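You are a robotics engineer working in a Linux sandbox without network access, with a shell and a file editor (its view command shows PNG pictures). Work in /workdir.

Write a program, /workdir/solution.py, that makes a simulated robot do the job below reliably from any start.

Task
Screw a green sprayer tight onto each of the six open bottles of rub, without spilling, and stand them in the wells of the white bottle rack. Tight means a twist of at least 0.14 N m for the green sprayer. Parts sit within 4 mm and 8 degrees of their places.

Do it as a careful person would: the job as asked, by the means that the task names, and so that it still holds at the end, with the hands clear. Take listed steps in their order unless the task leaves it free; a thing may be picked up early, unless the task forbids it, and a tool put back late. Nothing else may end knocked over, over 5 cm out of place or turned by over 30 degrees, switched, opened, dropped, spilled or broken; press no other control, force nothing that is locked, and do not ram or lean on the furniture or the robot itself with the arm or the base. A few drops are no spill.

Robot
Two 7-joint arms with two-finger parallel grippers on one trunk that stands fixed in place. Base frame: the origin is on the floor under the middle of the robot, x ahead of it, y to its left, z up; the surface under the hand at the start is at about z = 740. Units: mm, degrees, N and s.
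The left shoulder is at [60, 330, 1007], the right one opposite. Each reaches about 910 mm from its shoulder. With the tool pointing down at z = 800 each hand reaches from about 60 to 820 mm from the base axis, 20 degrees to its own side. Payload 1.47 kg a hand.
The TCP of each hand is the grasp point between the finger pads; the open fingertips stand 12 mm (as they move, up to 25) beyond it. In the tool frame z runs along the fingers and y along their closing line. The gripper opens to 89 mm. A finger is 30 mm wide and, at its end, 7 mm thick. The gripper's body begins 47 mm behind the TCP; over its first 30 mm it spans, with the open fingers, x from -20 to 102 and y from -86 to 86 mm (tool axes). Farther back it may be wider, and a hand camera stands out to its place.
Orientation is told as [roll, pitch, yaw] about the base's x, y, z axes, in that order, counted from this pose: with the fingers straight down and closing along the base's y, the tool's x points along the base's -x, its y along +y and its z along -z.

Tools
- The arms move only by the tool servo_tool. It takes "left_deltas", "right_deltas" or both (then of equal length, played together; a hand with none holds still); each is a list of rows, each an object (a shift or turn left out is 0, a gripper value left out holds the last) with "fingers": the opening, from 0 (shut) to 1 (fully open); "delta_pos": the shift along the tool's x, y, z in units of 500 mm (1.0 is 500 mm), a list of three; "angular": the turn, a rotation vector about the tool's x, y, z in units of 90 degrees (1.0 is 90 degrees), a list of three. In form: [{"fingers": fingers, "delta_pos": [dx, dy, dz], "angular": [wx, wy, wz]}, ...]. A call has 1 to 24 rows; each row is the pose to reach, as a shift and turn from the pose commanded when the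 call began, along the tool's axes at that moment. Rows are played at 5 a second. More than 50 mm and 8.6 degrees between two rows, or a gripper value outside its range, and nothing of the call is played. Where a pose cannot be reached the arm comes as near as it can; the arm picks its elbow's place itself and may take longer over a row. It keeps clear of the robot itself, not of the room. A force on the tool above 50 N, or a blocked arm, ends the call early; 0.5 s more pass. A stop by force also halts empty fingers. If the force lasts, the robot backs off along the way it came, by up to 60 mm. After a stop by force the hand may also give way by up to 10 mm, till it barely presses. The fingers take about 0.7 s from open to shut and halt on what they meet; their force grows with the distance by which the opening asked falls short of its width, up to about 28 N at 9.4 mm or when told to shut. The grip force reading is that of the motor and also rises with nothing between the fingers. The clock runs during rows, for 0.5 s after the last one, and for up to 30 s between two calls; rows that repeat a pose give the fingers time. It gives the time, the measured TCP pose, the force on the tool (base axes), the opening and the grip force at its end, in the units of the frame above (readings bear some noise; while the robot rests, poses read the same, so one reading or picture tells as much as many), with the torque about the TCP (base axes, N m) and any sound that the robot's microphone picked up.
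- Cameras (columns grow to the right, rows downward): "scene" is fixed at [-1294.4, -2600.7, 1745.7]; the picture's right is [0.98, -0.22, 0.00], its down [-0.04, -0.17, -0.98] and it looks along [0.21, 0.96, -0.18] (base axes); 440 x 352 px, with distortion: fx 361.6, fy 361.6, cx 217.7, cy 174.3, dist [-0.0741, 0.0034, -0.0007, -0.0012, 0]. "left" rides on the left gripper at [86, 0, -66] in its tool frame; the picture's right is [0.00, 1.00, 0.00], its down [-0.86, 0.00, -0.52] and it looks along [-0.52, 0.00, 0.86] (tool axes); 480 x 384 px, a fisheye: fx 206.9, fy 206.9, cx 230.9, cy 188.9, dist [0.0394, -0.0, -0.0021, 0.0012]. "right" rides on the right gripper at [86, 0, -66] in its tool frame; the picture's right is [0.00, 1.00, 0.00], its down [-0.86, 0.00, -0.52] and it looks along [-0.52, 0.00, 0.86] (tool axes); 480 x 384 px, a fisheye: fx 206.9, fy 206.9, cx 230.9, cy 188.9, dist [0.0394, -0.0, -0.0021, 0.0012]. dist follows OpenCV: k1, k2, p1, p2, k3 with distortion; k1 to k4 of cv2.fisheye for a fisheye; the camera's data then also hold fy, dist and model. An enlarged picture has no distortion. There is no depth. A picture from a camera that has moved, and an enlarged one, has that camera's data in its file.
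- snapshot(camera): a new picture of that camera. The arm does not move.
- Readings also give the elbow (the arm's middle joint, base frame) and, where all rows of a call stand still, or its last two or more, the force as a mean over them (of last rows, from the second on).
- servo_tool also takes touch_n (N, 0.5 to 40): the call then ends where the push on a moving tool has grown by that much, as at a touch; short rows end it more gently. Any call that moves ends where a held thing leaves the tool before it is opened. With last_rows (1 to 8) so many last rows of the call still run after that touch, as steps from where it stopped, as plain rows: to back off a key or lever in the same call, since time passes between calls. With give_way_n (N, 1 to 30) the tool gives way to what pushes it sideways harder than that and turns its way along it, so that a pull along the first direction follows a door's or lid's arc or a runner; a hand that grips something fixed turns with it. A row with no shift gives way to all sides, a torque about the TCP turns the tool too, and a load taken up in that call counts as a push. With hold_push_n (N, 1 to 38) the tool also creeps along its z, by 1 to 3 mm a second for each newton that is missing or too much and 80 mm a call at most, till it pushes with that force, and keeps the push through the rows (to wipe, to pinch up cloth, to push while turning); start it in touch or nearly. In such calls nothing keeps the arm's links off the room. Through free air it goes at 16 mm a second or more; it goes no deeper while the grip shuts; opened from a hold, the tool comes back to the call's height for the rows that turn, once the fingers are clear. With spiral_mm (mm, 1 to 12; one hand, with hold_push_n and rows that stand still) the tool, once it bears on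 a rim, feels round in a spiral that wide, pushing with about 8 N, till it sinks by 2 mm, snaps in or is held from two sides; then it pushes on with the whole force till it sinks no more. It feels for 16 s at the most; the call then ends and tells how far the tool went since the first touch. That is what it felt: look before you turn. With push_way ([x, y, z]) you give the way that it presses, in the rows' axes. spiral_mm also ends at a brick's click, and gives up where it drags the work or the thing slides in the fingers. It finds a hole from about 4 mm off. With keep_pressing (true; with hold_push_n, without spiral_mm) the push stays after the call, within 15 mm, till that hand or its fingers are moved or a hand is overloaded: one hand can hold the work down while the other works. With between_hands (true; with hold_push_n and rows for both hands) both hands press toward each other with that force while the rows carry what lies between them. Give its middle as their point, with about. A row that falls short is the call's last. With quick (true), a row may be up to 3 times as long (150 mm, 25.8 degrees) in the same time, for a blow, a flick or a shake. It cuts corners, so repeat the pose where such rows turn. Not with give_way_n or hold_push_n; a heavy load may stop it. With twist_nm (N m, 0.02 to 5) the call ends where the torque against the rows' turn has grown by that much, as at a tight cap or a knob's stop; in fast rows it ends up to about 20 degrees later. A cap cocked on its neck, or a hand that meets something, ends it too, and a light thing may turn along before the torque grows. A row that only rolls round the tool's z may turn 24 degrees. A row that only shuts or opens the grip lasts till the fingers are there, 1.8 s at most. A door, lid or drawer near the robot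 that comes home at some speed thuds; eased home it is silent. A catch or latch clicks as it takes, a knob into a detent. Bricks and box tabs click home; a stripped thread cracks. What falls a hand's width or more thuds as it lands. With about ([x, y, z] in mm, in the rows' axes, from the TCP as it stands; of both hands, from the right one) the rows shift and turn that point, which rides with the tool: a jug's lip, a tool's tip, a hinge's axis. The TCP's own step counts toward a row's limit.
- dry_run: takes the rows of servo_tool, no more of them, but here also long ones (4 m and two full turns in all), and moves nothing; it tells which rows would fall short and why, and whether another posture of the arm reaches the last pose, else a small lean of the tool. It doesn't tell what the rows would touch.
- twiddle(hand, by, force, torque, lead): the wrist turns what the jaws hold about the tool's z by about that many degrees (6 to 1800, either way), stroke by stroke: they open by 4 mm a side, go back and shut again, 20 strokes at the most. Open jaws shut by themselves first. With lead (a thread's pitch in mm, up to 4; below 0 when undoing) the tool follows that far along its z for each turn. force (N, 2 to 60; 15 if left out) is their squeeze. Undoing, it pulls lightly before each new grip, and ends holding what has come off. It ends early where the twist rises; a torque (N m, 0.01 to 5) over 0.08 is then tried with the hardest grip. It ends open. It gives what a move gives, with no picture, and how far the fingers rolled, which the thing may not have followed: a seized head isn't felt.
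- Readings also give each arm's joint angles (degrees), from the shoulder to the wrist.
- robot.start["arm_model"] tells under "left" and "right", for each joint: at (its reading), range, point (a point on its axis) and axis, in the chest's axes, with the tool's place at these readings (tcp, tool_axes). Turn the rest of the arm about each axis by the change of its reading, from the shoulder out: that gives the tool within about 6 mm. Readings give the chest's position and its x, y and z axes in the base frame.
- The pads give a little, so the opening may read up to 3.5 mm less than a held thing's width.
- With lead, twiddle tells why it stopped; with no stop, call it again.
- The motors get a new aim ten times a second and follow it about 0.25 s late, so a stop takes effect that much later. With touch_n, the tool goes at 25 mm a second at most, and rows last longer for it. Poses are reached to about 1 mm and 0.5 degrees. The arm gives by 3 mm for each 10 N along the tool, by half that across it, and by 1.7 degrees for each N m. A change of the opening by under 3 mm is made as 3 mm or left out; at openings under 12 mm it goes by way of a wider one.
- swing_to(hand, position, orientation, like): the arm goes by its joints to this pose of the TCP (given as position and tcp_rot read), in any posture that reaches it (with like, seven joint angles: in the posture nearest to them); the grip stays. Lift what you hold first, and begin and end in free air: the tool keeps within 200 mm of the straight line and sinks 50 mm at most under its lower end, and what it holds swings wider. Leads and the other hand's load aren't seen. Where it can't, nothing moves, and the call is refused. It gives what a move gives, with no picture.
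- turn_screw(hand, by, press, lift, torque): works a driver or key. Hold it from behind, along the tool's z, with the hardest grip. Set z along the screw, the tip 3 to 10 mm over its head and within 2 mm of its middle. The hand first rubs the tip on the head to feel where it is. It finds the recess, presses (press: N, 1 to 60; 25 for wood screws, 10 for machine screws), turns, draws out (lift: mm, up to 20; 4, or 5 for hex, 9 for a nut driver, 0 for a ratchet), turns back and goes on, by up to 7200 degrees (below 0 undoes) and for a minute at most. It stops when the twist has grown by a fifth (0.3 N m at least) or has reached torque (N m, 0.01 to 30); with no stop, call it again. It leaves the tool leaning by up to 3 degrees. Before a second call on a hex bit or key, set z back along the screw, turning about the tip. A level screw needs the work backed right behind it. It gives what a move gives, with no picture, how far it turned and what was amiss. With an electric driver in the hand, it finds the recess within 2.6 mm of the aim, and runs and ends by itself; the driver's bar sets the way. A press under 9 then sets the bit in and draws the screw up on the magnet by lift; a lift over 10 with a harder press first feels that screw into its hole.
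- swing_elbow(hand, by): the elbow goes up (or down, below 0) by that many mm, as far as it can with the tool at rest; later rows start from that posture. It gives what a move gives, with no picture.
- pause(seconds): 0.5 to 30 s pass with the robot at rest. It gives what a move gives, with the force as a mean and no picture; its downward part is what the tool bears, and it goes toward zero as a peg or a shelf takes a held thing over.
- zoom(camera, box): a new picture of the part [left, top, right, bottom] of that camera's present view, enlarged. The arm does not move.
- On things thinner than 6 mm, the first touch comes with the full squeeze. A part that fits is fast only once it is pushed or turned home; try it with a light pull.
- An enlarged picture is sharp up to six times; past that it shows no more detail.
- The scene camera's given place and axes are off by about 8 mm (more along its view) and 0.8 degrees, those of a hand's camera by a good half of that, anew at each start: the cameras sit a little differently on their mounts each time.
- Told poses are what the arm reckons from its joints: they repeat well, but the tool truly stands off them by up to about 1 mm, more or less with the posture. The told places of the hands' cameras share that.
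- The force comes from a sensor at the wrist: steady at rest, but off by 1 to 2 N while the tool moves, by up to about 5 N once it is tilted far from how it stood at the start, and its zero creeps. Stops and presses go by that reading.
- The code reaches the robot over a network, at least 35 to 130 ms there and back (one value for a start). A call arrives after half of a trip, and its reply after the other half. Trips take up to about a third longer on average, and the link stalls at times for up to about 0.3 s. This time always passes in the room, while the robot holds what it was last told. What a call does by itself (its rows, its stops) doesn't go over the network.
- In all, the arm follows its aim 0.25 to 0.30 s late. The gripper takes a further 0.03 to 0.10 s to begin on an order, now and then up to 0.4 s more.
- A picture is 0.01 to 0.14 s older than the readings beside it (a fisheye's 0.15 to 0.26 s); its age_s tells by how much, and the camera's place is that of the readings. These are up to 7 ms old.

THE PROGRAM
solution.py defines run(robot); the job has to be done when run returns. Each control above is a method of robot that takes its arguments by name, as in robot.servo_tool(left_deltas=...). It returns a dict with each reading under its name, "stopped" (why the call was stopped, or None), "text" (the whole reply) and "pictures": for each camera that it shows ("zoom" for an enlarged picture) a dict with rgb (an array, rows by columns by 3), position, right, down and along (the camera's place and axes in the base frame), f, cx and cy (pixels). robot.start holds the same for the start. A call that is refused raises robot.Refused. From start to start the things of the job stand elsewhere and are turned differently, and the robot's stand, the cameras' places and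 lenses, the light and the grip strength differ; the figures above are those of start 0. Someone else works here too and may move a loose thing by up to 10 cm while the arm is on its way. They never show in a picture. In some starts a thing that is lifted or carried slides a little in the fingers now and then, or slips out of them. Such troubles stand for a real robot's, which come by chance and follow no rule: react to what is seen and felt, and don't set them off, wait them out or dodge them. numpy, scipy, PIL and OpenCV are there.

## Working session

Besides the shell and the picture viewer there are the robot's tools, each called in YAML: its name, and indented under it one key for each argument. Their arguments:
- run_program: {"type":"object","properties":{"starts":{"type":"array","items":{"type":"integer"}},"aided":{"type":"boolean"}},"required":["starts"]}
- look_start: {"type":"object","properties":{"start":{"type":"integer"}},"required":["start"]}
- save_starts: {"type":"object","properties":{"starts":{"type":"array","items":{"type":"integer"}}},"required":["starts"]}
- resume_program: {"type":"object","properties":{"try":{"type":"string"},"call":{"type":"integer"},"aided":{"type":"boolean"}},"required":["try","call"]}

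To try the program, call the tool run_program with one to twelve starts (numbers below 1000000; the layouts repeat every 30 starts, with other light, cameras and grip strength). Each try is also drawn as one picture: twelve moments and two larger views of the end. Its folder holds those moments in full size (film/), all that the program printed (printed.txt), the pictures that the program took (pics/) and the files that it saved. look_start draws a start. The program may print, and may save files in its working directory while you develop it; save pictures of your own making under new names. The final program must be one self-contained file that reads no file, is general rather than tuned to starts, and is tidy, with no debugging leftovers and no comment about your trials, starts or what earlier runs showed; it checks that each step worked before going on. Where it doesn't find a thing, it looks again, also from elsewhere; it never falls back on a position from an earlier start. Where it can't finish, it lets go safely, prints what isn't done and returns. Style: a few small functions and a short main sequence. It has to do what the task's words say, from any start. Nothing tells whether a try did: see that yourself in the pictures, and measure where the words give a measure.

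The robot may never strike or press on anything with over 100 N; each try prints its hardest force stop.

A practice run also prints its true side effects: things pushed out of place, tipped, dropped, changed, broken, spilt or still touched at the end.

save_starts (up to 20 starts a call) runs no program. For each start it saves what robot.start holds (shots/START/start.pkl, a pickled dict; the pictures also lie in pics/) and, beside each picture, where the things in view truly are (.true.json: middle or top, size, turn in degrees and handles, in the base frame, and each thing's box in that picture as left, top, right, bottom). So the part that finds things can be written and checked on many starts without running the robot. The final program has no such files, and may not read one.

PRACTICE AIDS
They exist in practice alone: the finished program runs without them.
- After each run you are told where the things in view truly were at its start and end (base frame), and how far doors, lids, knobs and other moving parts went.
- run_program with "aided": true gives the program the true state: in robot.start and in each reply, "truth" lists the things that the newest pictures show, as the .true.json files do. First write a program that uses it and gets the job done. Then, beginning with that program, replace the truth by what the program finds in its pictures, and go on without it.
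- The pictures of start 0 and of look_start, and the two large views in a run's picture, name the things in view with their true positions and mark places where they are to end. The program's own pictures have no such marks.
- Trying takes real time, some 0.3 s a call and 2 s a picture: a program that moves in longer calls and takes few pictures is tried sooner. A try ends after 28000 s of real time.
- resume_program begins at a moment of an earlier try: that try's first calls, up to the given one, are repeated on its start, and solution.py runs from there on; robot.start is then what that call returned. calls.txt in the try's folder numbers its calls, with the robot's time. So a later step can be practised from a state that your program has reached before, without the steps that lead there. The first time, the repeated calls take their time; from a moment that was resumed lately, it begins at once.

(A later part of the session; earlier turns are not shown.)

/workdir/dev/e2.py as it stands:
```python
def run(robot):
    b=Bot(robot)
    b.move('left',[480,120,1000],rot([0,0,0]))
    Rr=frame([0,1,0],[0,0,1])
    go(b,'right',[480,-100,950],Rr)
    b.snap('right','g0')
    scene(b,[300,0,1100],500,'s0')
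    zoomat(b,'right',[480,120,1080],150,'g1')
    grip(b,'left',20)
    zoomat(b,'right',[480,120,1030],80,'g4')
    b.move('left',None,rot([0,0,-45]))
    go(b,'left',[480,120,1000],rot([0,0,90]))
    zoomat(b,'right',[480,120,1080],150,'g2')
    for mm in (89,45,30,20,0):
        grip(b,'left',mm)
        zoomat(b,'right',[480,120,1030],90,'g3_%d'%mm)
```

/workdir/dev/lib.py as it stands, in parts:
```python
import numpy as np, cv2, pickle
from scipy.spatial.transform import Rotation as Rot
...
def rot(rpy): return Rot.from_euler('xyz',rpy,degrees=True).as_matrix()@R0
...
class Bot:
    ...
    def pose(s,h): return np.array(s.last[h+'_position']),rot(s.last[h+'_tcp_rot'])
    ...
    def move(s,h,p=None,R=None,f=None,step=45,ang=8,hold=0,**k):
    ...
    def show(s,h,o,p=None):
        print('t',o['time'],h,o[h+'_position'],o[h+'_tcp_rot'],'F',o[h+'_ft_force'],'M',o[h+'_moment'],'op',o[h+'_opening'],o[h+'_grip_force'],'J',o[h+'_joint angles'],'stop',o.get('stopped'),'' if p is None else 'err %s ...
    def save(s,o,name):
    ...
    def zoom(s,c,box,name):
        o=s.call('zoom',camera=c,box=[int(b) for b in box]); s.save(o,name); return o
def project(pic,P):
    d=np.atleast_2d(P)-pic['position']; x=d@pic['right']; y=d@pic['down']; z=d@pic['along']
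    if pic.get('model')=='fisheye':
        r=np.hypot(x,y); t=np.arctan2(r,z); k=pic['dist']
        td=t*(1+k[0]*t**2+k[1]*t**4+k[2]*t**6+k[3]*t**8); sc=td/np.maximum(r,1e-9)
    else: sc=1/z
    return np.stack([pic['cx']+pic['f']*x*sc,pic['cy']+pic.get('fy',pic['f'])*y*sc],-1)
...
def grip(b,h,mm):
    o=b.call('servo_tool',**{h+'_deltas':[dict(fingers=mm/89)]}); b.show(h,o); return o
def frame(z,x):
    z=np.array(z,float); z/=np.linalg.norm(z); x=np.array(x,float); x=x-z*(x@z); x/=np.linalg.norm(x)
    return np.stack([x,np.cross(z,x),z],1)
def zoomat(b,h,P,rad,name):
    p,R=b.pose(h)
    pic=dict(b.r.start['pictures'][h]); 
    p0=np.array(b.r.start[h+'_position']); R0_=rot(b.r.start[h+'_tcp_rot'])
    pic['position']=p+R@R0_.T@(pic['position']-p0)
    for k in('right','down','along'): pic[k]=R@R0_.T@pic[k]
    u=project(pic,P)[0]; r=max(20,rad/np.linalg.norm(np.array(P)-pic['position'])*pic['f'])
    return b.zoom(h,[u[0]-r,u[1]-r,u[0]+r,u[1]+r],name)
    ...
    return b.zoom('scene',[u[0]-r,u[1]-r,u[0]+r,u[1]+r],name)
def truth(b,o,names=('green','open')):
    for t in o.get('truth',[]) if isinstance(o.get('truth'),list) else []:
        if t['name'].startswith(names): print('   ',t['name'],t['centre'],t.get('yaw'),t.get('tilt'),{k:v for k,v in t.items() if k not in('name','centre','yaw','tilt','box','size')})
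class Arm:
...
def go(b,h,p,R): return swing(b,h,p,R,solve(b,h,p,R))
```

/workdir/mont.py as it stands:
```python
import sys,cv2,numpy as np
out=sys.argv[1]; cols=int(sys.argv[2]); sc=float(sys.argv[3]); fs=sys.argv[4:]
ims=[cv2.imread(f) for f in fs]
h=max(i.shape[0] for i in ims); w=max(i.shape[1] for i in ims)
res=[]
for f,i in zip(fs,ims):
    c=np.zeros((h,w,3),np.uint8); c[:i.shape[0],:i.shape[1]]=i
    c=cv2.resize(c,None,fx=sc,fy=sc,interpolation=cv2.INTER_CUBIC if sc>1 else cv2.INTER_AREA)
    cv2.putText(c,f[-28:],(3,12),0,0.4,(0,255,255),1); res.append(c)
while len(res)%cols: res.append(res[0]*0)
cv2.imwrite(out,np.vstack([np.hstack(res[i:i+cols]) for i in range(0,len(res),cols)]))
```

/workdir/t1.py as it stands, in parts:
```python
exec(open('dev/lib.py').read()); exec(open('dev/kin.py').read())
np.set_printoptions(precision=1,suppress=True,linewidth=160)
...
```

run_program:
  starts: [0]
  aided: true

```text
start 0: the program crashed; ended at 4 s after 5 calls; force stops 0; side effects: none; picture: runs/005_start0/film.png
truly, at the start (base frame, mm): white bottle rack middle [519.0, 9.0, 750.0], turned 179.0 degrees; open bottle of rub middle [336.0, -173.0, 771.0], turned -36.0 degrees; open bottle of rub middle [396.0, -166.0, 771.0], turned 11.0 degrees; open bottle of rub middle [455.0, -159.0, 771.0], turned 58.0 degrees; open bottle of rub middle [329.0, -116.0, 771.0], turned 105.0 degrees; open bottle of rub middle [389.0, -109.0, 771.0], turned 152.0 degrees; open bottle of rub middle [448.0, -102.0, 771.0], turned -161.0 degrees; green sprayer middle [361.0, 208.0, 752.0], turned -143.0 degrees; green sprayer middle [415.0, 66.0, 752.0], turned 146.0 degrees; green sprayer middle [366.0, 241.0, 752.0], turned -146.0 degrees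; green sprayer middle [574.0, 218.0, 752.0], turned 92.0 degrees; green sprayer middle [332.0, 156.0, 752.0], turned -133.0 degrees; green sprayer middle [437.0, 168.0, 752.0], turned -62.0 degrees; pink sprayer holder middle [490.0, 255.0, 764.0], turned -99.0 degrees; small blue tray middle [392.0, -138.0, 747.0], turned -83.0 degrees; capping leaflet middle [748.0, 34.0, 873.0], turned -100.0 degrees
truly, at the end (base frame, mm): white bottle rack middle [519.0, 9.0, 750.0], turned 179.0 degrees; open bottle of rub middle [336.0, -173.0, 771.0], turned -36.0 degrees; open bottle of rub middle [396.0, -166.0, 771.0], turned 11.0 degrees; open bottle of rub middle [455.0, -159.0, 771.0], turned 58.0 degrees; open bottle of rub middle [329.0, -116.0, 771.0], turned 105.0 degrees; open bottle of rub middle [389.0, -109.0, 771.0], turned 152.0 degrees; open bottle of rub middle [448.0, -102.0, 771.0], turned -161.0 degrees; green sprayer middle [361.0, 208.0, 752.0], turned -143.0 degrees; green sprayer middle [415.0, 66.0, 752.0], turned 146.0 degrees; green sprayer middle [366.0, 241.0, 752.0], turned -146.0 degrees; green sprayer middle [574.0, 218.0, 752.0], turned 92.0 degrees; green sprayer middle [332.0, 156.0, 752.0], turned -133.0 degrees; green sprayer middle [437.0, 168.0, 752.0], turned -62.0 degrees; small blue tray middle [392.0, -138.0, 747.0], turned -83.0 degrees; pink sprayer holder middle [490.0, 255.0, 764.0], turned -99.0 degrees; capping leaflet middle [748.0, 34.0, 873.0], turned -100.0 degrees
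t 1.2 left [480.7, 120.1, 1000.4] [0.1, 0.1, 0.0] F [0.0, 0.1, 0.5] M [-0.03, -0.02, 0.0] op 88.9 0.0 J [59.9, -1.1, -33.1, 112.5, -0.7, 68.6, -152.9] stop None err [0.7 0.1 0.4] []
ik right [  20.   19.  -24.  131.   92.   98. -149.] 0.0
solution.py:104: UserWarning: Gimbal lock detected. Setting third angle to zero since it is not possible to uniquely determine all angles.
  def go(b,h,p,R): return swing(b,h,p,R,solve(b,h,p,R))
t 3.8 right [480.6, -100.0, 949.4] [50.5, 90.0, -39.5] F [-2.1, 2.1, -2.9] M [0.43, 0.0, -0.3] op 88.9 0.1 J [16.7, 19.1, -20.4, 131.3, 91.1, 96.9, -149.4] stop None err [ 0.6  0.  -0.6] []
Traceback (most recent call last):
  File "solution.py", line 112, in run
    zoomat(b,'right',[480,120,1080],150,'g1')
    ~~~~~~^^^^^^^^^^^^^^^^^^^^^^^^^^^^^^^^^^^
  File "solution.py", line 61, in zoomat
    return b.zoom(h,[u[0]-r,u[1]-r,u[0]+r,u[1]+r],name)
           ~~~~~~^^^^^^^^^^^^^^^^^^^^^^^^^^^^^^^^^^^^^^
  File "solution.py", line 38, in zoom
    o=s.call('zoom',camera=c,box=[int(b) for b in box]); s.save(o,name); return o
  File "solution.py", line 15, in call
    o=getattr(s.r,name)(**k); s.last.update(o); s.last['stopped']=o.get('stopped'); return o
Refused: -64 is not a number from 0 to 384
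```

```bash
cd /workdir; python3 - <<'E'
s=open('dev/lib.py').read()
s=s.replace("    return b.zoom(h,[u[0]-r","    r=min(r,190); u=np.clip(u,r+1,np.array([480,384])-r-1)\n    return b.zoom(h,[u[0]-r")
s=s.replace("import numpy as np, cv2, pickle","import numpy as np, cv2, pickle, warnings\nwarnings.simplefilter('ignore')")
open('dev/lib.py','w').write(s)
E
sed -i "s/\[480,-100,950\]/[480,-100,1040]/; s/b.move('left',\[480,120,1000\]/b.move('left',[480,140,980]/; s/\[480,120,1000\]/[480,140,980]/; s/480,120,1080/480,140,1060/g; s/480,120,1030/480,140,1010/g" dev/e2.py; cat dev/lib.py dev/e2.py > solution.py
```

```text
(no output)
```

run_program:
  starts: [0]

```text
start 0: the program ran to its end; ended at 17 s after 20 calls; force stops 0; side effects: none; picture: runs/006_start0/film.png
truly, at the start (base frame, mm): white bottle rack middle [519.0, 9.0, 750.0], turned 179.0 degrees; open bottle of rub middle [336.0, -173.0, 771.0], turned -36.0 degrees; open bottle of rub middle [396.0, -166.0, 771.0], turned 11.0 degrees; open bottle of rub middle [455.0, -159.0, 771.0], turned 58.0 degrees; open bottle of rub middle [329.0, -116.0, 771.0], turned 105.0 degrees; open bottle of rub middle [389.0, -109.0, 771.0], turned 152.0 degrees; open bottle of rub middle [448.0, -102.0, 771.0], turned -161.0 degrees; green sprayer middle [361.0, 208.0, 752.0], turned -143.0 degrees; green sprayer middle [415.0, 66.0, 752.0], turned 146.0 degrees; green sprayer middle [366.0, 241.0, 752.0], turned -146.0 degrees; green sprayer middle [574.0, 218.0, 752.0], turned 92.0 degrees; green sprayer middle [332.0, 156.0, 752.0], turned -133.0 degrees; green sprayer middle [437.0, 168.0, 752.0], turned -62.0 degrees; pink sprayer holder middle [490.0, 255.0, 764.0],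 turned -99.0 degrees; small blue tray middle [392.0, -138.0, 747.0], turned -83.0 degrees; capping leaflet middle [748.0, 34.0, 873.0], turned -100.0 degrees
truly, at the end (base frame, mm): white bottle rack middle [519.0, 9.0, 750.0], turned 179.0 degrees; open bottle of rub middle [336.0, -173.0, 771.0], turned -36.0 degrees; open bottle of rub middle [396.0, -166.0, 771.0], turned 11.0 degrees; open bottle of rub middle [455.0, -159.0, 771.0], turned 58.0 degrees; open bottle of rub middle [329.0, -116.0, 771.0], turned 105.0 degrees; open bottle of rub middle [389.0, -109.0, 771.0], turned 152.0 degrees; open bottle of rub middle [448.0, -102.0, 771.0], turned -161.0 degrees; green sprayer middle [361.0, 208.0, 752.0], turned -143.0 degrees; green sprayer middle [415.0, 66.0, 752.0], turned 146.0 degrees; green sprayer middle [366.0, 241.0, 752.0], turned -146.0 degrees; green sprayer middle [574.0, 218.0, 752.0], turned 92.0 degrees; green sprayer middle [332.0, 156.0, 752.0], turned -133.0 degrees; green sprayer middle [437.0, 168.0, 752.0], turned -62.0 degrees; pink sprayer holder middle [490.0, 255.0, 764.0], turned -99.0 degrees; small blue tray middle [392.0, -138.0, 747.0], turned -83.0 degrees; capping leaflet middle [748.0, 34.0, 873.0], turned -100.0 degrees
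t 1.2 left [480.5, 140.4, 980.6] [0.1, 0.1, 0.1] F [0.4, 0.0, 0.5] M [-0.01, 0.02, 0.0] op 88.9 0.0 J [59.1, -2.3, -34.3, 116.8, -1.5, 65.2, -154.5] stop None err [0.5 0.4 0.6] []
ik right [  30.    6.  -34.  132.   90.   95. -137.] 0.0
t 3.8 right [480.7, -100.5, 1040.1] [-81.4, 90.0, -171.3] F [-2.2, 2.0, -2.9] M [0.44, 0.0, -0.31] op 88.9 0.1 J [27.7, 6.2, -31.2, 131.7, 89.6, 94.7, -137.1] stop None err [ 0.7 -0.5  0.1] []
t 5.5 left [480.1, 140.2, 979.8] [0.0, 0.0, 0.0] F [-0.2, -0.1, 0.5] M [0.02, -0.03, 0.0] op 19.5 0.1 J [59.0, -2.5, -34.2, 117.2, -1.5, 64.9, -154.5] stop None  []
t 7.6 left [479.5, 139.4, 979.8] [-0.2, 0.0, -45.2] F [-0.5, -0.1, 0.4] M [0.01, -0.06, 0.0] op 19.5 0.1 J [118.0, -32.0, -80.2, 115.3, -32.8, 73.7, -175.4] stop None err [-0.6 -0.8  0. ] []
ik left [ 40.  -2. -15. 117.  -1.  65. -65.] 0.0
t 10.6 left [480.1, 139.8, 979.5] [0.0, 0.0, 90.3] F [-0.2, 0.5, -0.1] M [-0.08, -0.03, 0.0] op 19.5 0.1 J [39.9, -2.1, -15.4, 117.1, -0.6, 64.9, -64.8] stop None err [ 0.1 -0.2 -0.5] []
t 12.1 left [480.2, 139.7, 979.6] [0.0, 0.0, 90.1] F [-0.1, 0.3, -0.1] M [-0.05, -0.01, 0.0] op 88.5 0.0 J [40.0, -2.1, -15.4, 117.1, -0.6, 64.9, -65.1] stop None  []
t 13.4 left [480.2, 139.7, 979.7] [0.0, 0.0, 90.1] F [-0.2, 0.3, 0.0] M [-0.05, -0.03, 0.0] op 44.9 0.0 J [40.0, -2.1, -15.4, 117.1, -0.6, 64.9, -65.1] stop None  []
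t 14.5 left [480.2, 139.7, 979.7] [0.0, 0.0, 90.1] F [-0.1, 0.3, 0.0] M [-0.04, -0.02, 0.0] op 30.0 0.1 J [40.0, -2.1, -15.4, 117.1, -0.6, 64.9, -65.1] stop None  []
t 15.6 left [480.2, 139.7, 979.6] [0.0, 0.0, 90.1] F [0.0, 0.3, 0.1] M [-0.04, -0.01, 0.0] op 19.9 0.1 J [40.0, -2.1, -15.4, 117.1, -0.6, 64.9, -65.0] stop None  []
t 16.7 left [480.2, 139.7, 979.7] [0.0, 0.0, 90.1] F [-0.2, 0.4, 0.2] M [-0.05, -0.03, 0.0] op 0.0 22.3 J [40.0, -2.1, -15.4, 117.1, -0.6, 64.9, -65.1] stop None  []
```

```bash
cd /workdir/runs/006_start0; python3 ../../mont.py ../../pics/m.png 3 1.1 s0_zoom.png g1_zoom.png g2_zoom.png g4_zoom.png g3_{89,45,30,20,0}_zoom.png
```

```text
(no output)
```

View /workdir/pics/m.png

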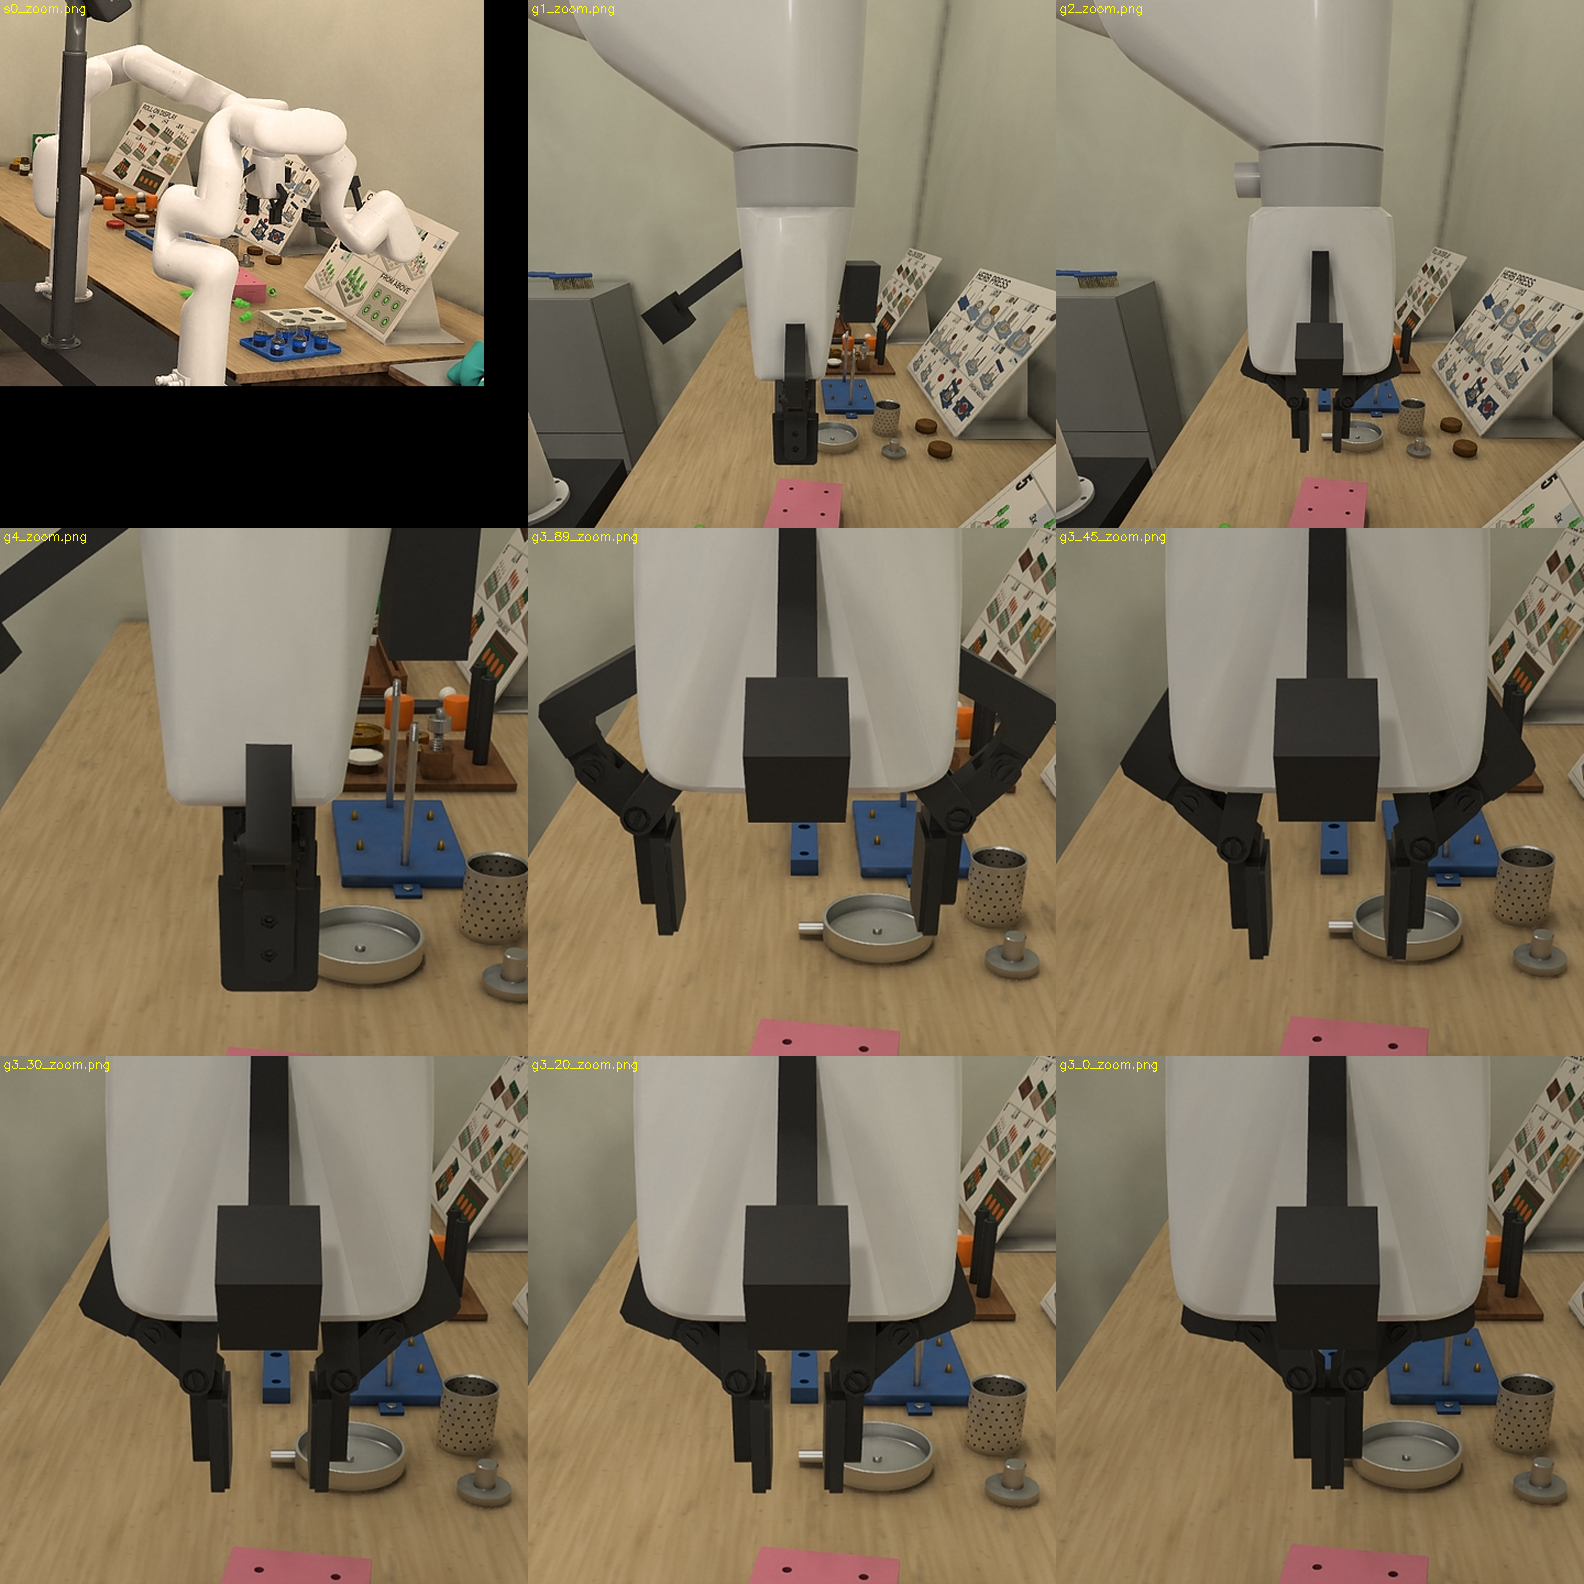

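```bash
cd /workdir; cat > rect.py <<'E'
exec(open('dev/lib.py').read())
def rect(pic,O,ex,ey,xr,yr,s=4,grid=10):
    xs=np.arange(xr[0],xr[1],1/s); ys=np.arange(yr[0],yr[1],1/s)
    X,Y=np.meshgrid(xs,ys); P=np.array(O)+X[...,None]*np.array(ex)+Y[...,None]*np.array(ey)
    u=project(pic,P.reshape(-1,3)).reshape(*X.shape,2).astype(np.float32)
    im=cv2.remap(np.ascontiguousarray(pic['rgb'][...,::-1]),u[...,0],u[...,1],cv2.INTER_CUBIC)
    if grid:
        ov=im.copy()
        for x in range(int(np.ceil(xr[0]/grid))*grid,xr[1],grid):
            c=int((x-xr[0])*s); cv2.line(ov,(c,0),(c,9999),(0,255,255),1); cv2.putText(im,str(x),(c+1,10),0,.33,(0,255,255),1);cv2.putText(ov,str(x),(c+1,10),0,.33,(0,255,255),1)
        for y in range(int(np.ceil(yr[0]/grid))*grid,yr[1],grid):
            c=int((y-yr[0])*s); cv2.line(ov,(0,c),(9999,c),(0,255,255),1); cv2.putText(im,str(y),(1,c-1),0,.33,(0,255,255),1);cv2.putText(ov,str(y),(1,c-1),0,.33,(0,255,255),1)
        im=cv2.addWeighted(im,.7,ov,.3,0)
    return im
def L(f,c='zoom'): return pickle.load(open(f+'.pkl','rb'))['pictures'][c]
def tile(ims,cols,out='pics/m.png'):
    h=max(i.shape[0] for i in ims); w=max(i.shape[1] for i in ims); res=[]
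    for i in ims:
        c=np.zeros((h,w,3),np.uint8); c[:i.shape[0],:i.shape[1]]=i; res.append(c)
    while len(res)%cols: res.append(res[0]*0)
    cv2.imwrite(out,np.vstack([np.hstack(res[i:i+cols]) for i in range(0,len(res),cols)]))
E
cat > t1.py <<'E'
exec(open('rect.py').read())
d='runs/006_start0/'
ims=[rect(L(d+'g3_%d'%m),[480.2,139.7-13,979.7],[1,0,0],[0,0,-1],(-90,90),(-80,40),3) for m in (89,45,20)]
ims.append(rect(L(d+'g1'),[480.2,139.7,979.7],[1,0,0],[0,0,-1],(-130,130),(-220,40),2,20))
ims.append(rect(L(d+'g2'),[480.2,139.7,979.7],[1,0,0],[0,0,-1],(-130,130),(-220,40),2,20))
p=L('runs/003_start0/sprz')
a=np.radians(25); ex=np.array([np.cos(a),np.sin(a),np.sin(np.radians(7))]);ex/=np.linalg.norm(ex)
ims.append(rect(p,[415,66,752],ex,[np.sin(a),-np.cos(a),0],(-45,45),(-25,25),6,5))
tile(ims,3)
E
python3 t1.py
```

```text
(no output)
```

View /workdir/pics/m.png

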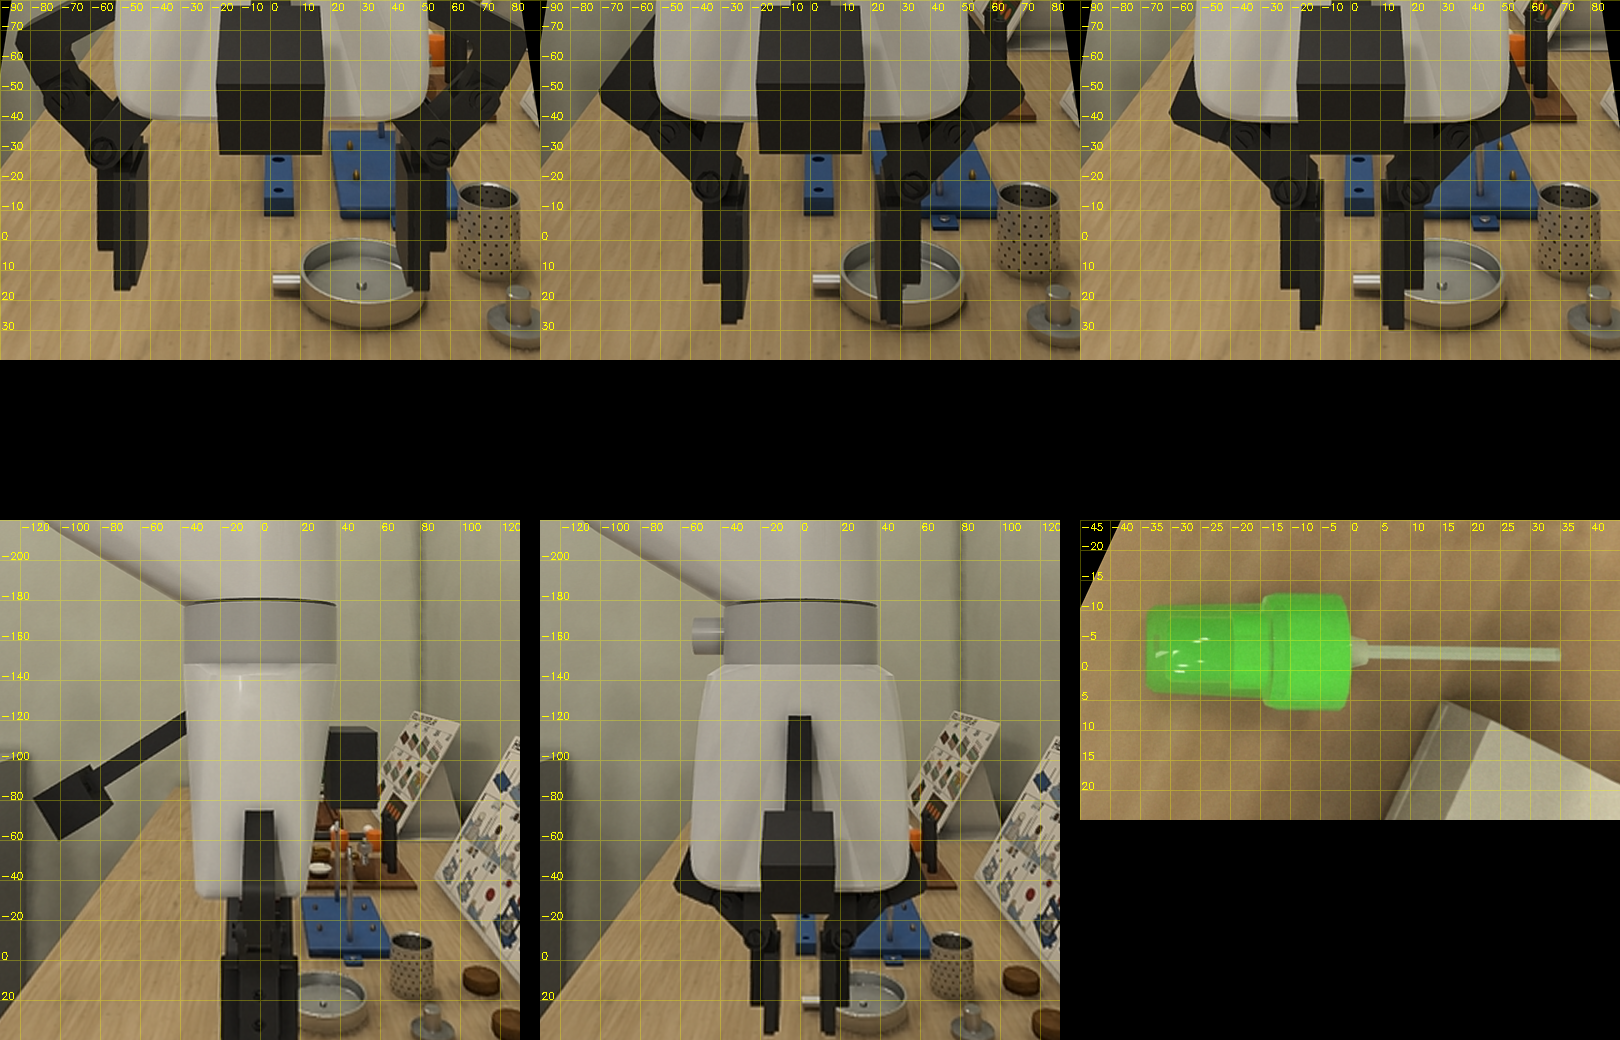

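```bash
cd /workdir; cat > dev/e3.py <<'E'
def run(robot):
    b=Bot(robot)
    Z=np.array([0,0,1.])
    a=np.radians(24); u=np.array([np.cos(a),np.sin(a),0]); c=np.array([415,66,752.])
    b.move('right',[380,-250,1050],rot([0,0,0]))
    R=frame(-Z,u); p=c+u*1+Z*15
    grip(b,'left',40)
    go(b,'left',p+Z*100,R)
    b.move('left',p+Z*20,R); b.move('left',p,R,step=10)
    zoomat(b,'left',c,50,'p0')
    grip(b,'left',0)
    b.move('left',p+Z*150,R)
    o=zoomat(b,'left',c+Z*150,50,'p1'); truth(b,o)
    S=np.array([430,0,1000.]); t=np.radians(7)
    d=np.array([0,-1,0.])
    Rl=frame(d*np.cos(t)+Z*np.sin(t),-Z)
    go(b,'left',S-Rl@[-1,0,15],Rl)
    o=zoomat(b,'left',S,50,'p2'); truth(b,o)
    Rr=rot([0,0,0])
    grip(b,'right',30)
    b.move('right',S+Z*120,Rr)
    o=zoomat(b,'right',S,50,'p3'); truth(b,o)
    b.move('right',S+Z*(17+25),Rr,step=15,touch_n=4)
    o=zoomat(b,'right',S,50,'p4'); truth(b,o)
    grip(b,'right',0)
    grip(b,'left',40)
    b.move('left',b.pose('left')[0]-d*100)
    o=zoomat(b,'left',S,60,'p5'); truth(b,o)
    o=zoomat(b,'right',S,50,'p6'); truth(b,o)
    B=np.array([389,-109,798.])
    b.move('right',B+Z*(42+60),Rr)
    o=zoomat(b,'right',B+Z*20,50,'p7'); truth(b,o)
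    b.move('right',B+Z*(42+10),Rr,step=10,touch_n=3)
    b.move('right',B+Z*(42-12),Rr,step=2,touch_n=3)
    o=zoomat(b,'right',B,50,'p8'); truth(b,o)
    print(o['text'])
E
cat dev/lib.py dev/e3.py > solution.py
```

```text
(no output)
```

run_program:
  starts: [0]
  aided: true

```text
start 0: the program ran to its end; ended at 34 s after 26 calls; force stops 0; side effects: cap sprayer is still touched; picture: runs/007_start0/film.png
truly, at the start (base frame, mm): white bottle rack middle [519.0, 9.0, 750.0], turned 179.0 degrees; open bottle of rub middle [336.0, -173.0, 771.0], turned -36.0 degrees; open bottle of rub middle [396.0, -166.0, 771.0], turned 11.0 degrees; open bottle of rub middle [455.0, -159.0, 771.0], turned 58.0 degrees; open bottle of rub middle [329.0, -116.0, 771.0], turned 105.0 degrees; open bottle of rub middle [389.0, -109.0, 771.0], turned 152.0 degrees; open bottle of rub middle [448.0, -102.0, 771.0], turned -161.0 degrees; green sprayer middle [361.0, 208.0, 752.0], turned -143.0 degrees; green sprayer middle [415.0, 66.0, 752.0], turned 146.0 degrees; green sprayer middle [366.0, 241.0, 752.0], turned -146.0 degrees; green sprayer middle [574.0, 218.0, 752.0], turned 92.0 degrees; green sprayer middle [332.0, 156.0, 752.0], turned -133.0 degrees; green sprayer middle [437.0, 168.0, 752.0], turned -62.0 degrees; pink sprayer holder middle [490.0, 255.0, 764.0], turned -99.0 degrees; small blue tray middle [392.0, -138.0, 747.0], turned -83.0 degrees; capping leaflet middle [748.0, 34.0, 873.0], turned -100.0 degrees
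truly, at the end (base frame, mm): white bottle rack middle [517.0, 5.0, 750.0], turned 175.0 degrees; open bottle of rub middle [336.0, -173.0, 771.0], turned -36.0 degrees; open bottle of rub middle [396.0, -166.0, 771.0], turned 11.0 degrees; open bottle of rub middle [455.0, -159.0, 771.0], turned 58.0 degrees; open bottle of rub middle [329.0, -116.0, 771.0], turned 105.0 degrees; open bottle of rub middle [389.0, -108.0, 771.0], turned 152.0 degrees; open bottle of rub middle [448.0, -102.0, 771.0], turned -161.0 degrees; green sprayer middle [361.0, 208.0, 752.0], turned -143.0 degrees; green sprayer middle [389.0, -114.0, 818.0], turned 76.0 degrees; green sprayer middle [366.0, 241.0, 752.0], turned -146.0 degrees; green sprayer middle [574.0, 218.0, 752.0], turned 92.0 degrees; green sprayer middle [332.0, 156.0, 752.0], turned -133.0 degrees; green sprayer middle [437.0, 168.0, 752.0], turned -62.0 degrees; small blue tray middle [392.0, -138.0, 747.0], turned -83.0 degrees; pink sprayer holder middle [490.0, 255.0, 764.0], turned -99.0 degrees; capping leaflet middle [748.0, 34.0, 873.0], turned -100.0 degrees
.0 0 {'foot_top_z': [744.0, 798.0]}
    open bottle of rub [329.0, -116.0, 771.0] 105.0 0 {'foot_top_z': [744.0, 798.0]}
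    open bottle of rub [389.0, -109.0, 771.0] 152.0 0 {'foot_top_z': [744.0, 798.0]}
    open bottle of rub [448.0, -102.0, 771.0] -161.0 0 {'foot_top_z': [744.0, 798.0]}
    green sprayer [361.0, 208.0, 752.0] -143.0 97 {'foot_top_z': [736.0, 768.0]}
    green sprayer [389.0, -112.0, 850.0] 76.0 10 {'foot_top_z': [812.0, 888.0]}
    green sprayer [366.0, 241.0, 752.0] -146.0 97 {'foot_top_z': [733.0, 771.0]}
    green sprayer [574.0, 218.0, 752.0] 92.0 97 {'foot_top_z': [737.0, 767.0]}
    green sprayer [332.0, 156.0, 752.0] -133.0 97 {'foot_top_z': [735.0, 768.0]}
    green sprayer [437.0, 168.0, 752.0] -62.0 97 {'foot_top_z': [737.0, 767.0]}
t 33.1 right [389.5, -109.2, 868.4] [0.0, 0.0, 0.0] F [0.0, 0.1, -0.1] M [-0.02, 0.0, 0.0] op 16.4 27.6 J [42.0, -5.5, -8.1, 140.7, -1.1, 44.7, -145.3] stop stopped in row 5 (right hand): the force on the tool changed by as much as was asked; the commanded pose now lies on the row's line, as far along as the tool got err [ 0.5 -0.2 18.4] []
t 34.2 right [389.7, -108.9, 868.5] [0.0, 0.0, 0.0] F [-0.1, -0.1, 0.5] M [-0.03, -0.01, 0.0] op 16.4 27.8 J [42.0, -5.5, -8.1, 140.6, -1.1, 44.8, -145.2] stop stopped in row 2 (right hand): the force on the tool changed by as much as was asked; the commanded pose now lies on the row's line, as far along as the tool got err [ 0.7  0.1 40.5] []
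    open bottle of rub [336.0, -173.0, 771.0] -36.0 0 {'foot_top_z': [744.0, 798.0]}
    open bottle of rub [396.0, -166.0, 771.0] 11.0 0 {'foot_top_z': [744.0, 798.0]}
    open bottle of rub [455.0, -159.0, 771.0] 58.0 0 {'foot_top_z': [744.0, 798.0]}
    open bottle of rub [329.0, -116.0, 771.0] 105.0 0 {'foot_top_z': [744.0, 798.0]}
    open bottle of rub [389.0, -108.0, 771.0] 152.0 0 {'foot_top_z': [744.0, 798.0]}
    open bottle of rub [448.0, -102.0, 771.0] -161.0 0 {'foot_top_z': [744.0, 798.0]}
    green sprayer [361.0, 208.0, 752.0] -143.0 97 {'foot_top_z': [736.0, 768.0]}
    green sprayer [389.0, -114.0, 818.0] 76.0 10 {'foot_top_z': [780.0, 856.0]}
    green sprayer [366.0, 241.0, 752.0] -146.0 97 {'foot_top_z': [733.0, 771.0]}
    green sprayer [574.0, 218.0, 752.0] 92.0 97 {'foot_top_z': [737.0, 767.0]}
    green sprayer [332.0, 156.0, 752.0] -133.0 97 {'foot_top_z': [735.0, 768.0]}
    green sprayer [437.0, 168.0, 752.0] -62.0 97 {'foot_top_z': [737.0, 767.0]}
3.52 times; it has an f, cx and cy of its own
```

```bash
cd /workdir/runs/007_start0; grep -v "open bottle" printed.txt | grep -v "752.0\] [-0-9.]* 97" | cut -c1-230; python3 ../../mont.py ../../pics/m.png 5 0.75 p?_zoom.png
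```

```text
t 1.5 right [379.5, -250.3, 1050.0] [0.1, 0.0, -0.1] F [-0.1, 0.0, 0.0] M [-0.01, -0.02, -0.01] op 88.9 0.2 J [38.1, -31.3, -18.6, 130.5, -9.6, 79.6, -156.2] stop None err [-0.5 -0.3  0. ] []
t 2.7 left [422.6, 188.8, 1077.4] [0.0, 0.0, 0.0] F [-0.1, 0.0, 0.1] M [0.0, -0.01, 0.0] op 40.6 0.0 J [58.0, -20.6, -30.2, 116.3, -10.3, 81.9, -149.1] stop None  []
ik left [ 45.   3.  -9. 131.   1.  46.  60.] 0.0
t 7.6 left [415.9, 66.1, 867.3] [-0.2, 0.2, -156.0] F [-0.4, -0.1, 0.2] M [0.01, -0.05, 0.0] op 40.6 0.1 J [44.7, 3.0, -8.0, 131.2, 0.3, 46.0, 60.5] stop None err [-0.  -0.3  0.3] []
t 8.6 left [416.4, 66.0, 787.1] [0.2, -0.2, -156.0] F [0.2, 0.3, 0.5] M [-0.07, 0.02, 0.01] op 40.6 0.0 J [43.6, 13.1, -7.0, 134.3, 3.4, 32.6, 58.0] stop None err [ 0.5 -0.4  0.1] []
t 10.4 left [420.3, 56.9, 778.6] [2.0, 0.9, -156.7] F [0.6, -8.8, 15.6] M [-0.28, -0.33, -0.18] op 43.7 6.3 J [43.7, 14.8, -6.3, 134.6, 3.8, 28.5, 57.5] stop None err [ 4.4 -9.5 11.6] []
t 11.7 left [419.1, 63.6, 776.9] [0.6, 0.1, -156.0] F [-0.9, 0.2, 17.4] M [-0.14, 0.16, 0.0] op 18.3 27.8 J [43.3, 15.0, -6.7, 134.1, 3.9, 30.5, 57.6] stop None  []
t 13.2 left [412.7, 68.5, 906.5] [-0.6, 0.1, -155.9] F [0.0, 0.3, 0.1] M [-0.05, -0.01, 0.0] op 18.3 27.7 J [43.7, -1.2, -6.9, 128.7, -0.6, 53.0, 61.2] stop None err [ -3.2   2.1 -10.5] []
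    green sprayer [410.0, 67.0, 879.0] -64.0 90 {'foot_top_z': [867.0, 892.0]}
ik left [ 31.  10. -21. 141. 104.  94.  31.] 0.0
t 16.2 left [430.4, 15.1, 996.9] [-179.6, -82.9, 89.4] F [0.3, -0.4, 0.0] M [-0.01, -0.01, -0.03] op 18.3 27.4 J [26.9, 9.5, -16.8, 140.5, 103.7, 93.3, 30.4] stop None err [ 0.4  0.3 -0.3] []
    green sprayer [430.0, -12.0, 1004.0] 76.0 8 {'foot_top_z': [966.0, 1041.0]}
t 17.5 right [379.4, -250.0, 1050.0] [0.0, 0.0, 0.0] F [0.2, 0.0, 0.0] M [0.0, 0.03, -0.01] op 30.0 0.0 J [38.1, -31.3, -18.5, 130.4, -9.6, 79.6, -156.1] stop None  []
t 20.1 right [430.9, -0.8, 1120.0] [0.0, 0.0, 0.0] F [0.1, 0.0, -0.4] M [-0.02, 0.02, 0.0] op 30.0 0.0 J [47.3, 4.7, -6.1, 86.2, 0.5, 89.1, -138.7] stop None err [ 0.9 -0.8  0. ] []
    green sprayer [430.0, -12.0, 1004.0] 76.0 7 {'foot_top_z': [966.0, 1041.0]}
t 24.0 right [430.1, -0.5, 1052.4] [0.0, 0.0, 0.0] F [0.2, 0.0, -0.1] M [-0.05, 0.02, -0.01] op 30.0 0.3 J [46.7, 3.1, -5.2, 99.2, 0.3, 77.7, -138.5] stop stopped in row 6 (right hand): the force on the tool changed by as much as 
    green sprayer [430.0, -11.0, 1003.0] 76.0 8 {'foot_top_z': [965.0, 1040.0]}
t 25.1 right [431.4, -3.3, 1052.5] [-0.3, 0.0, -0.3] F [0.6, -4.7, 0.7] M [-0.17, 0.02, -0.03] op 16.8 27.1 J [46.6, 3.1, -5.4, 99.2, 0.0, 77.9, -138.4] stop None  []
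t 26.9 left [431.1, 20.2, 994.6] [-179.9, -82.8, 90.0] F [0.8, -0.6, 0.1] M [-0.01, -0.01, -0.12] op 40.2 0.1 J [26.3, 9.9, -17.1, 140.6, 103.3, 94.0, 30.0] stop None  []
t 28.1 left [430.2, 116.0, 996.1] [-179.6, -82.9, 89.5] F [0.4, -0.6, 0.3] M [0.02, 0.0, -0.07] op 40.2 0.1 J [17.0, 9.6, -24.3, 141.3, 89.4, 103.0, 30.2] stop None err [-0.9 -4.2  1.5] []
    green sprayer [430.0, -5.0, 1002.0] 76.0 10 {'foot_top_z': [964.0, 1039.0]}
    green sprayer [430.0, -5.0, 1002.0] 76.0 10 {'foot_top_z': [964.0, 1039.0]}
t 30.7 right [389.1, -107.2, 900.2] [0.0, 0.0, 0.0] F [0.3, -0.1, -0.2] M [0.0, 0.04, -0.02] op 16.4 27.6 J [42.2, -8.8, -8.0, 138.1, -1.6, 50.6, -144.7] stop None err [0.1 1.8 0.2] []
    green sprayer [389.0, -112.0, 850.0] 76.0 10 {'foot_top_z': [812.0, 888.0]}
t 33.1 right [389.5, -109.2, 868.4] [0.0, 0.0, 0.0] F [0.0, 0.1, -0.1] M [-0.02, 0.0, 0.0] op 16.4 27.6 J [42.0, -5.5, -8.1, 140.7, -1.1, 44.7, -145.3] stop stopped in row 5 (right hand): the force on the tool changed by as much a
t 34.2 right [389.7, -108.9, 868.5] [0.0, 0.0, 0.0] F [-0.1, -0.1, 0.5] M [-0.03, -0.01, 0.0] op 16.4 27.8 J [42.0, -5.5, -8.1, 140.6, -1.1, 44.8, -145.2] stop stopped in row 2 (right hand): the force on the tool changed by as muc
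    green sprayer [389.0, -114.0, 818.0] 76.0 10 {'foot_top_z': [780.0, 856.0]}
3.52 times; it has an f, cx and cy of its own
```

View /workdir/pics/m.png

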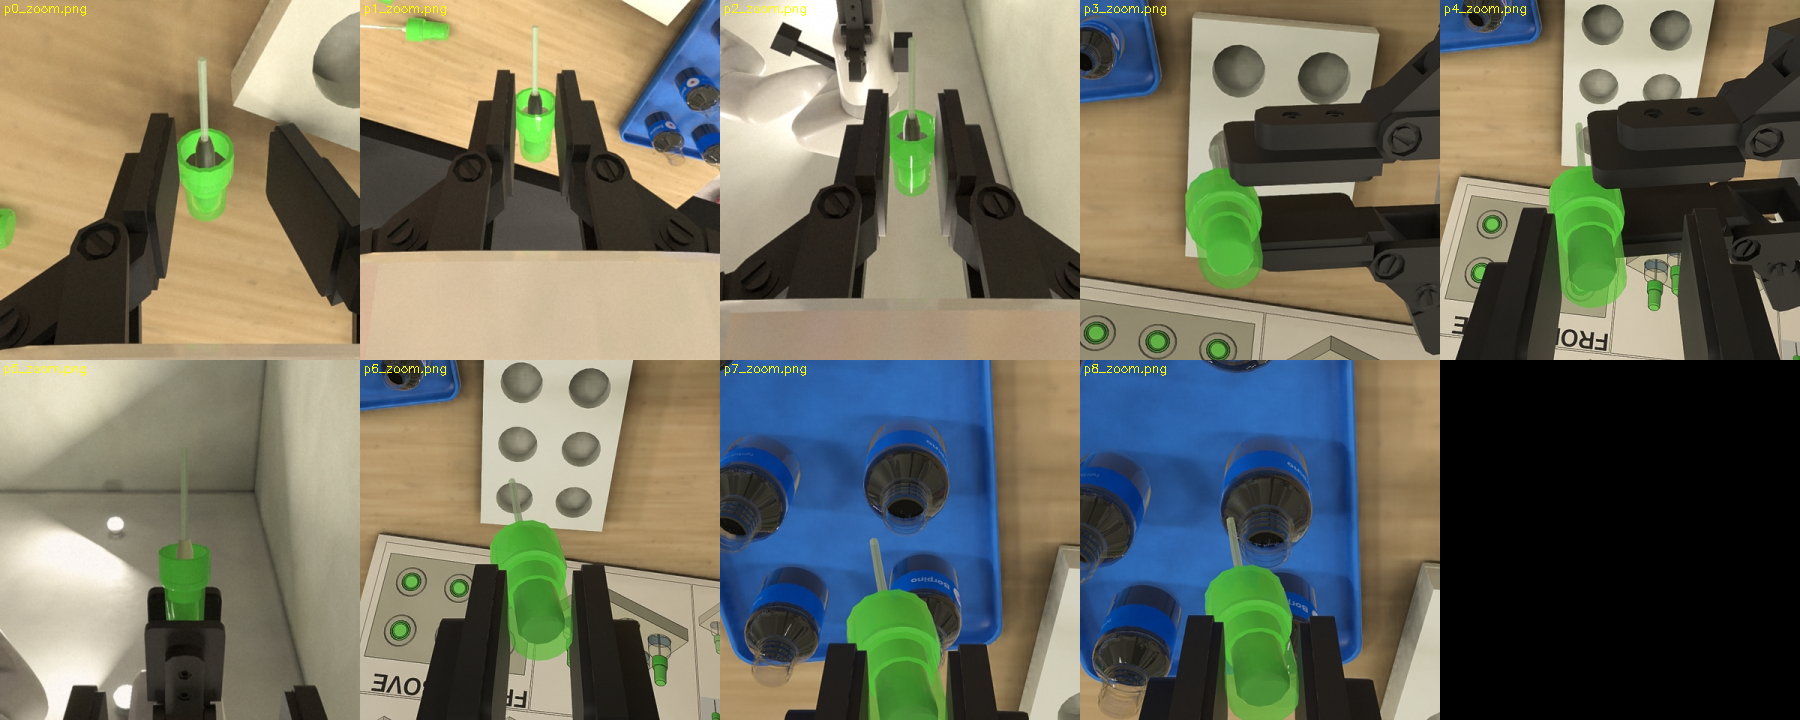

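```bash
cd /workdir; cat > t1.py <<'E'
exec(open('rect.py').read())
p=L('runs/003_start0/spr','left')
tile([rect(p,[332,156,752],[1,0,0],[0,-1,0],(-45,45),(-45,45),5,10)],1)
E
python3 t1.py; python3 - <<'E'
s=open('/workdir/dev/lib.py').read()
s=s.replace("""def truth(b,o,names=('green','open')):
    for t in o.get('truth',[]) if isinstance(o.get('truth'),list) else []:
        if t['name'].startswith(names): print('   ',t['name'],t['centre'],t.get('yaw'),t.get('tilt'),{k:v for k,v in t.items() if k not in('name','centre','yaw','tilt','box','size')})""",
"""def truth(b,o,P,rad=45):
    for t in o.get('truth',[]) if isinstance(o.get('truth'),list) else []:
        if t['name'].startswith(('green','open')) and np.linalg.norm(np.array(t['centre'])-P)<rad: print('   ',t['name'],t['centre'],t.get('yaw'),t.get('tilt'))""")
s=s.replace("'J',o[h+'_joint angles'],'stop',o.get('stopped')","'stop',(o.get('stopped') or '')[:70]")
open('/workdir/dev/lib.py','w').write(s)
E
```

```text
(no output)
```

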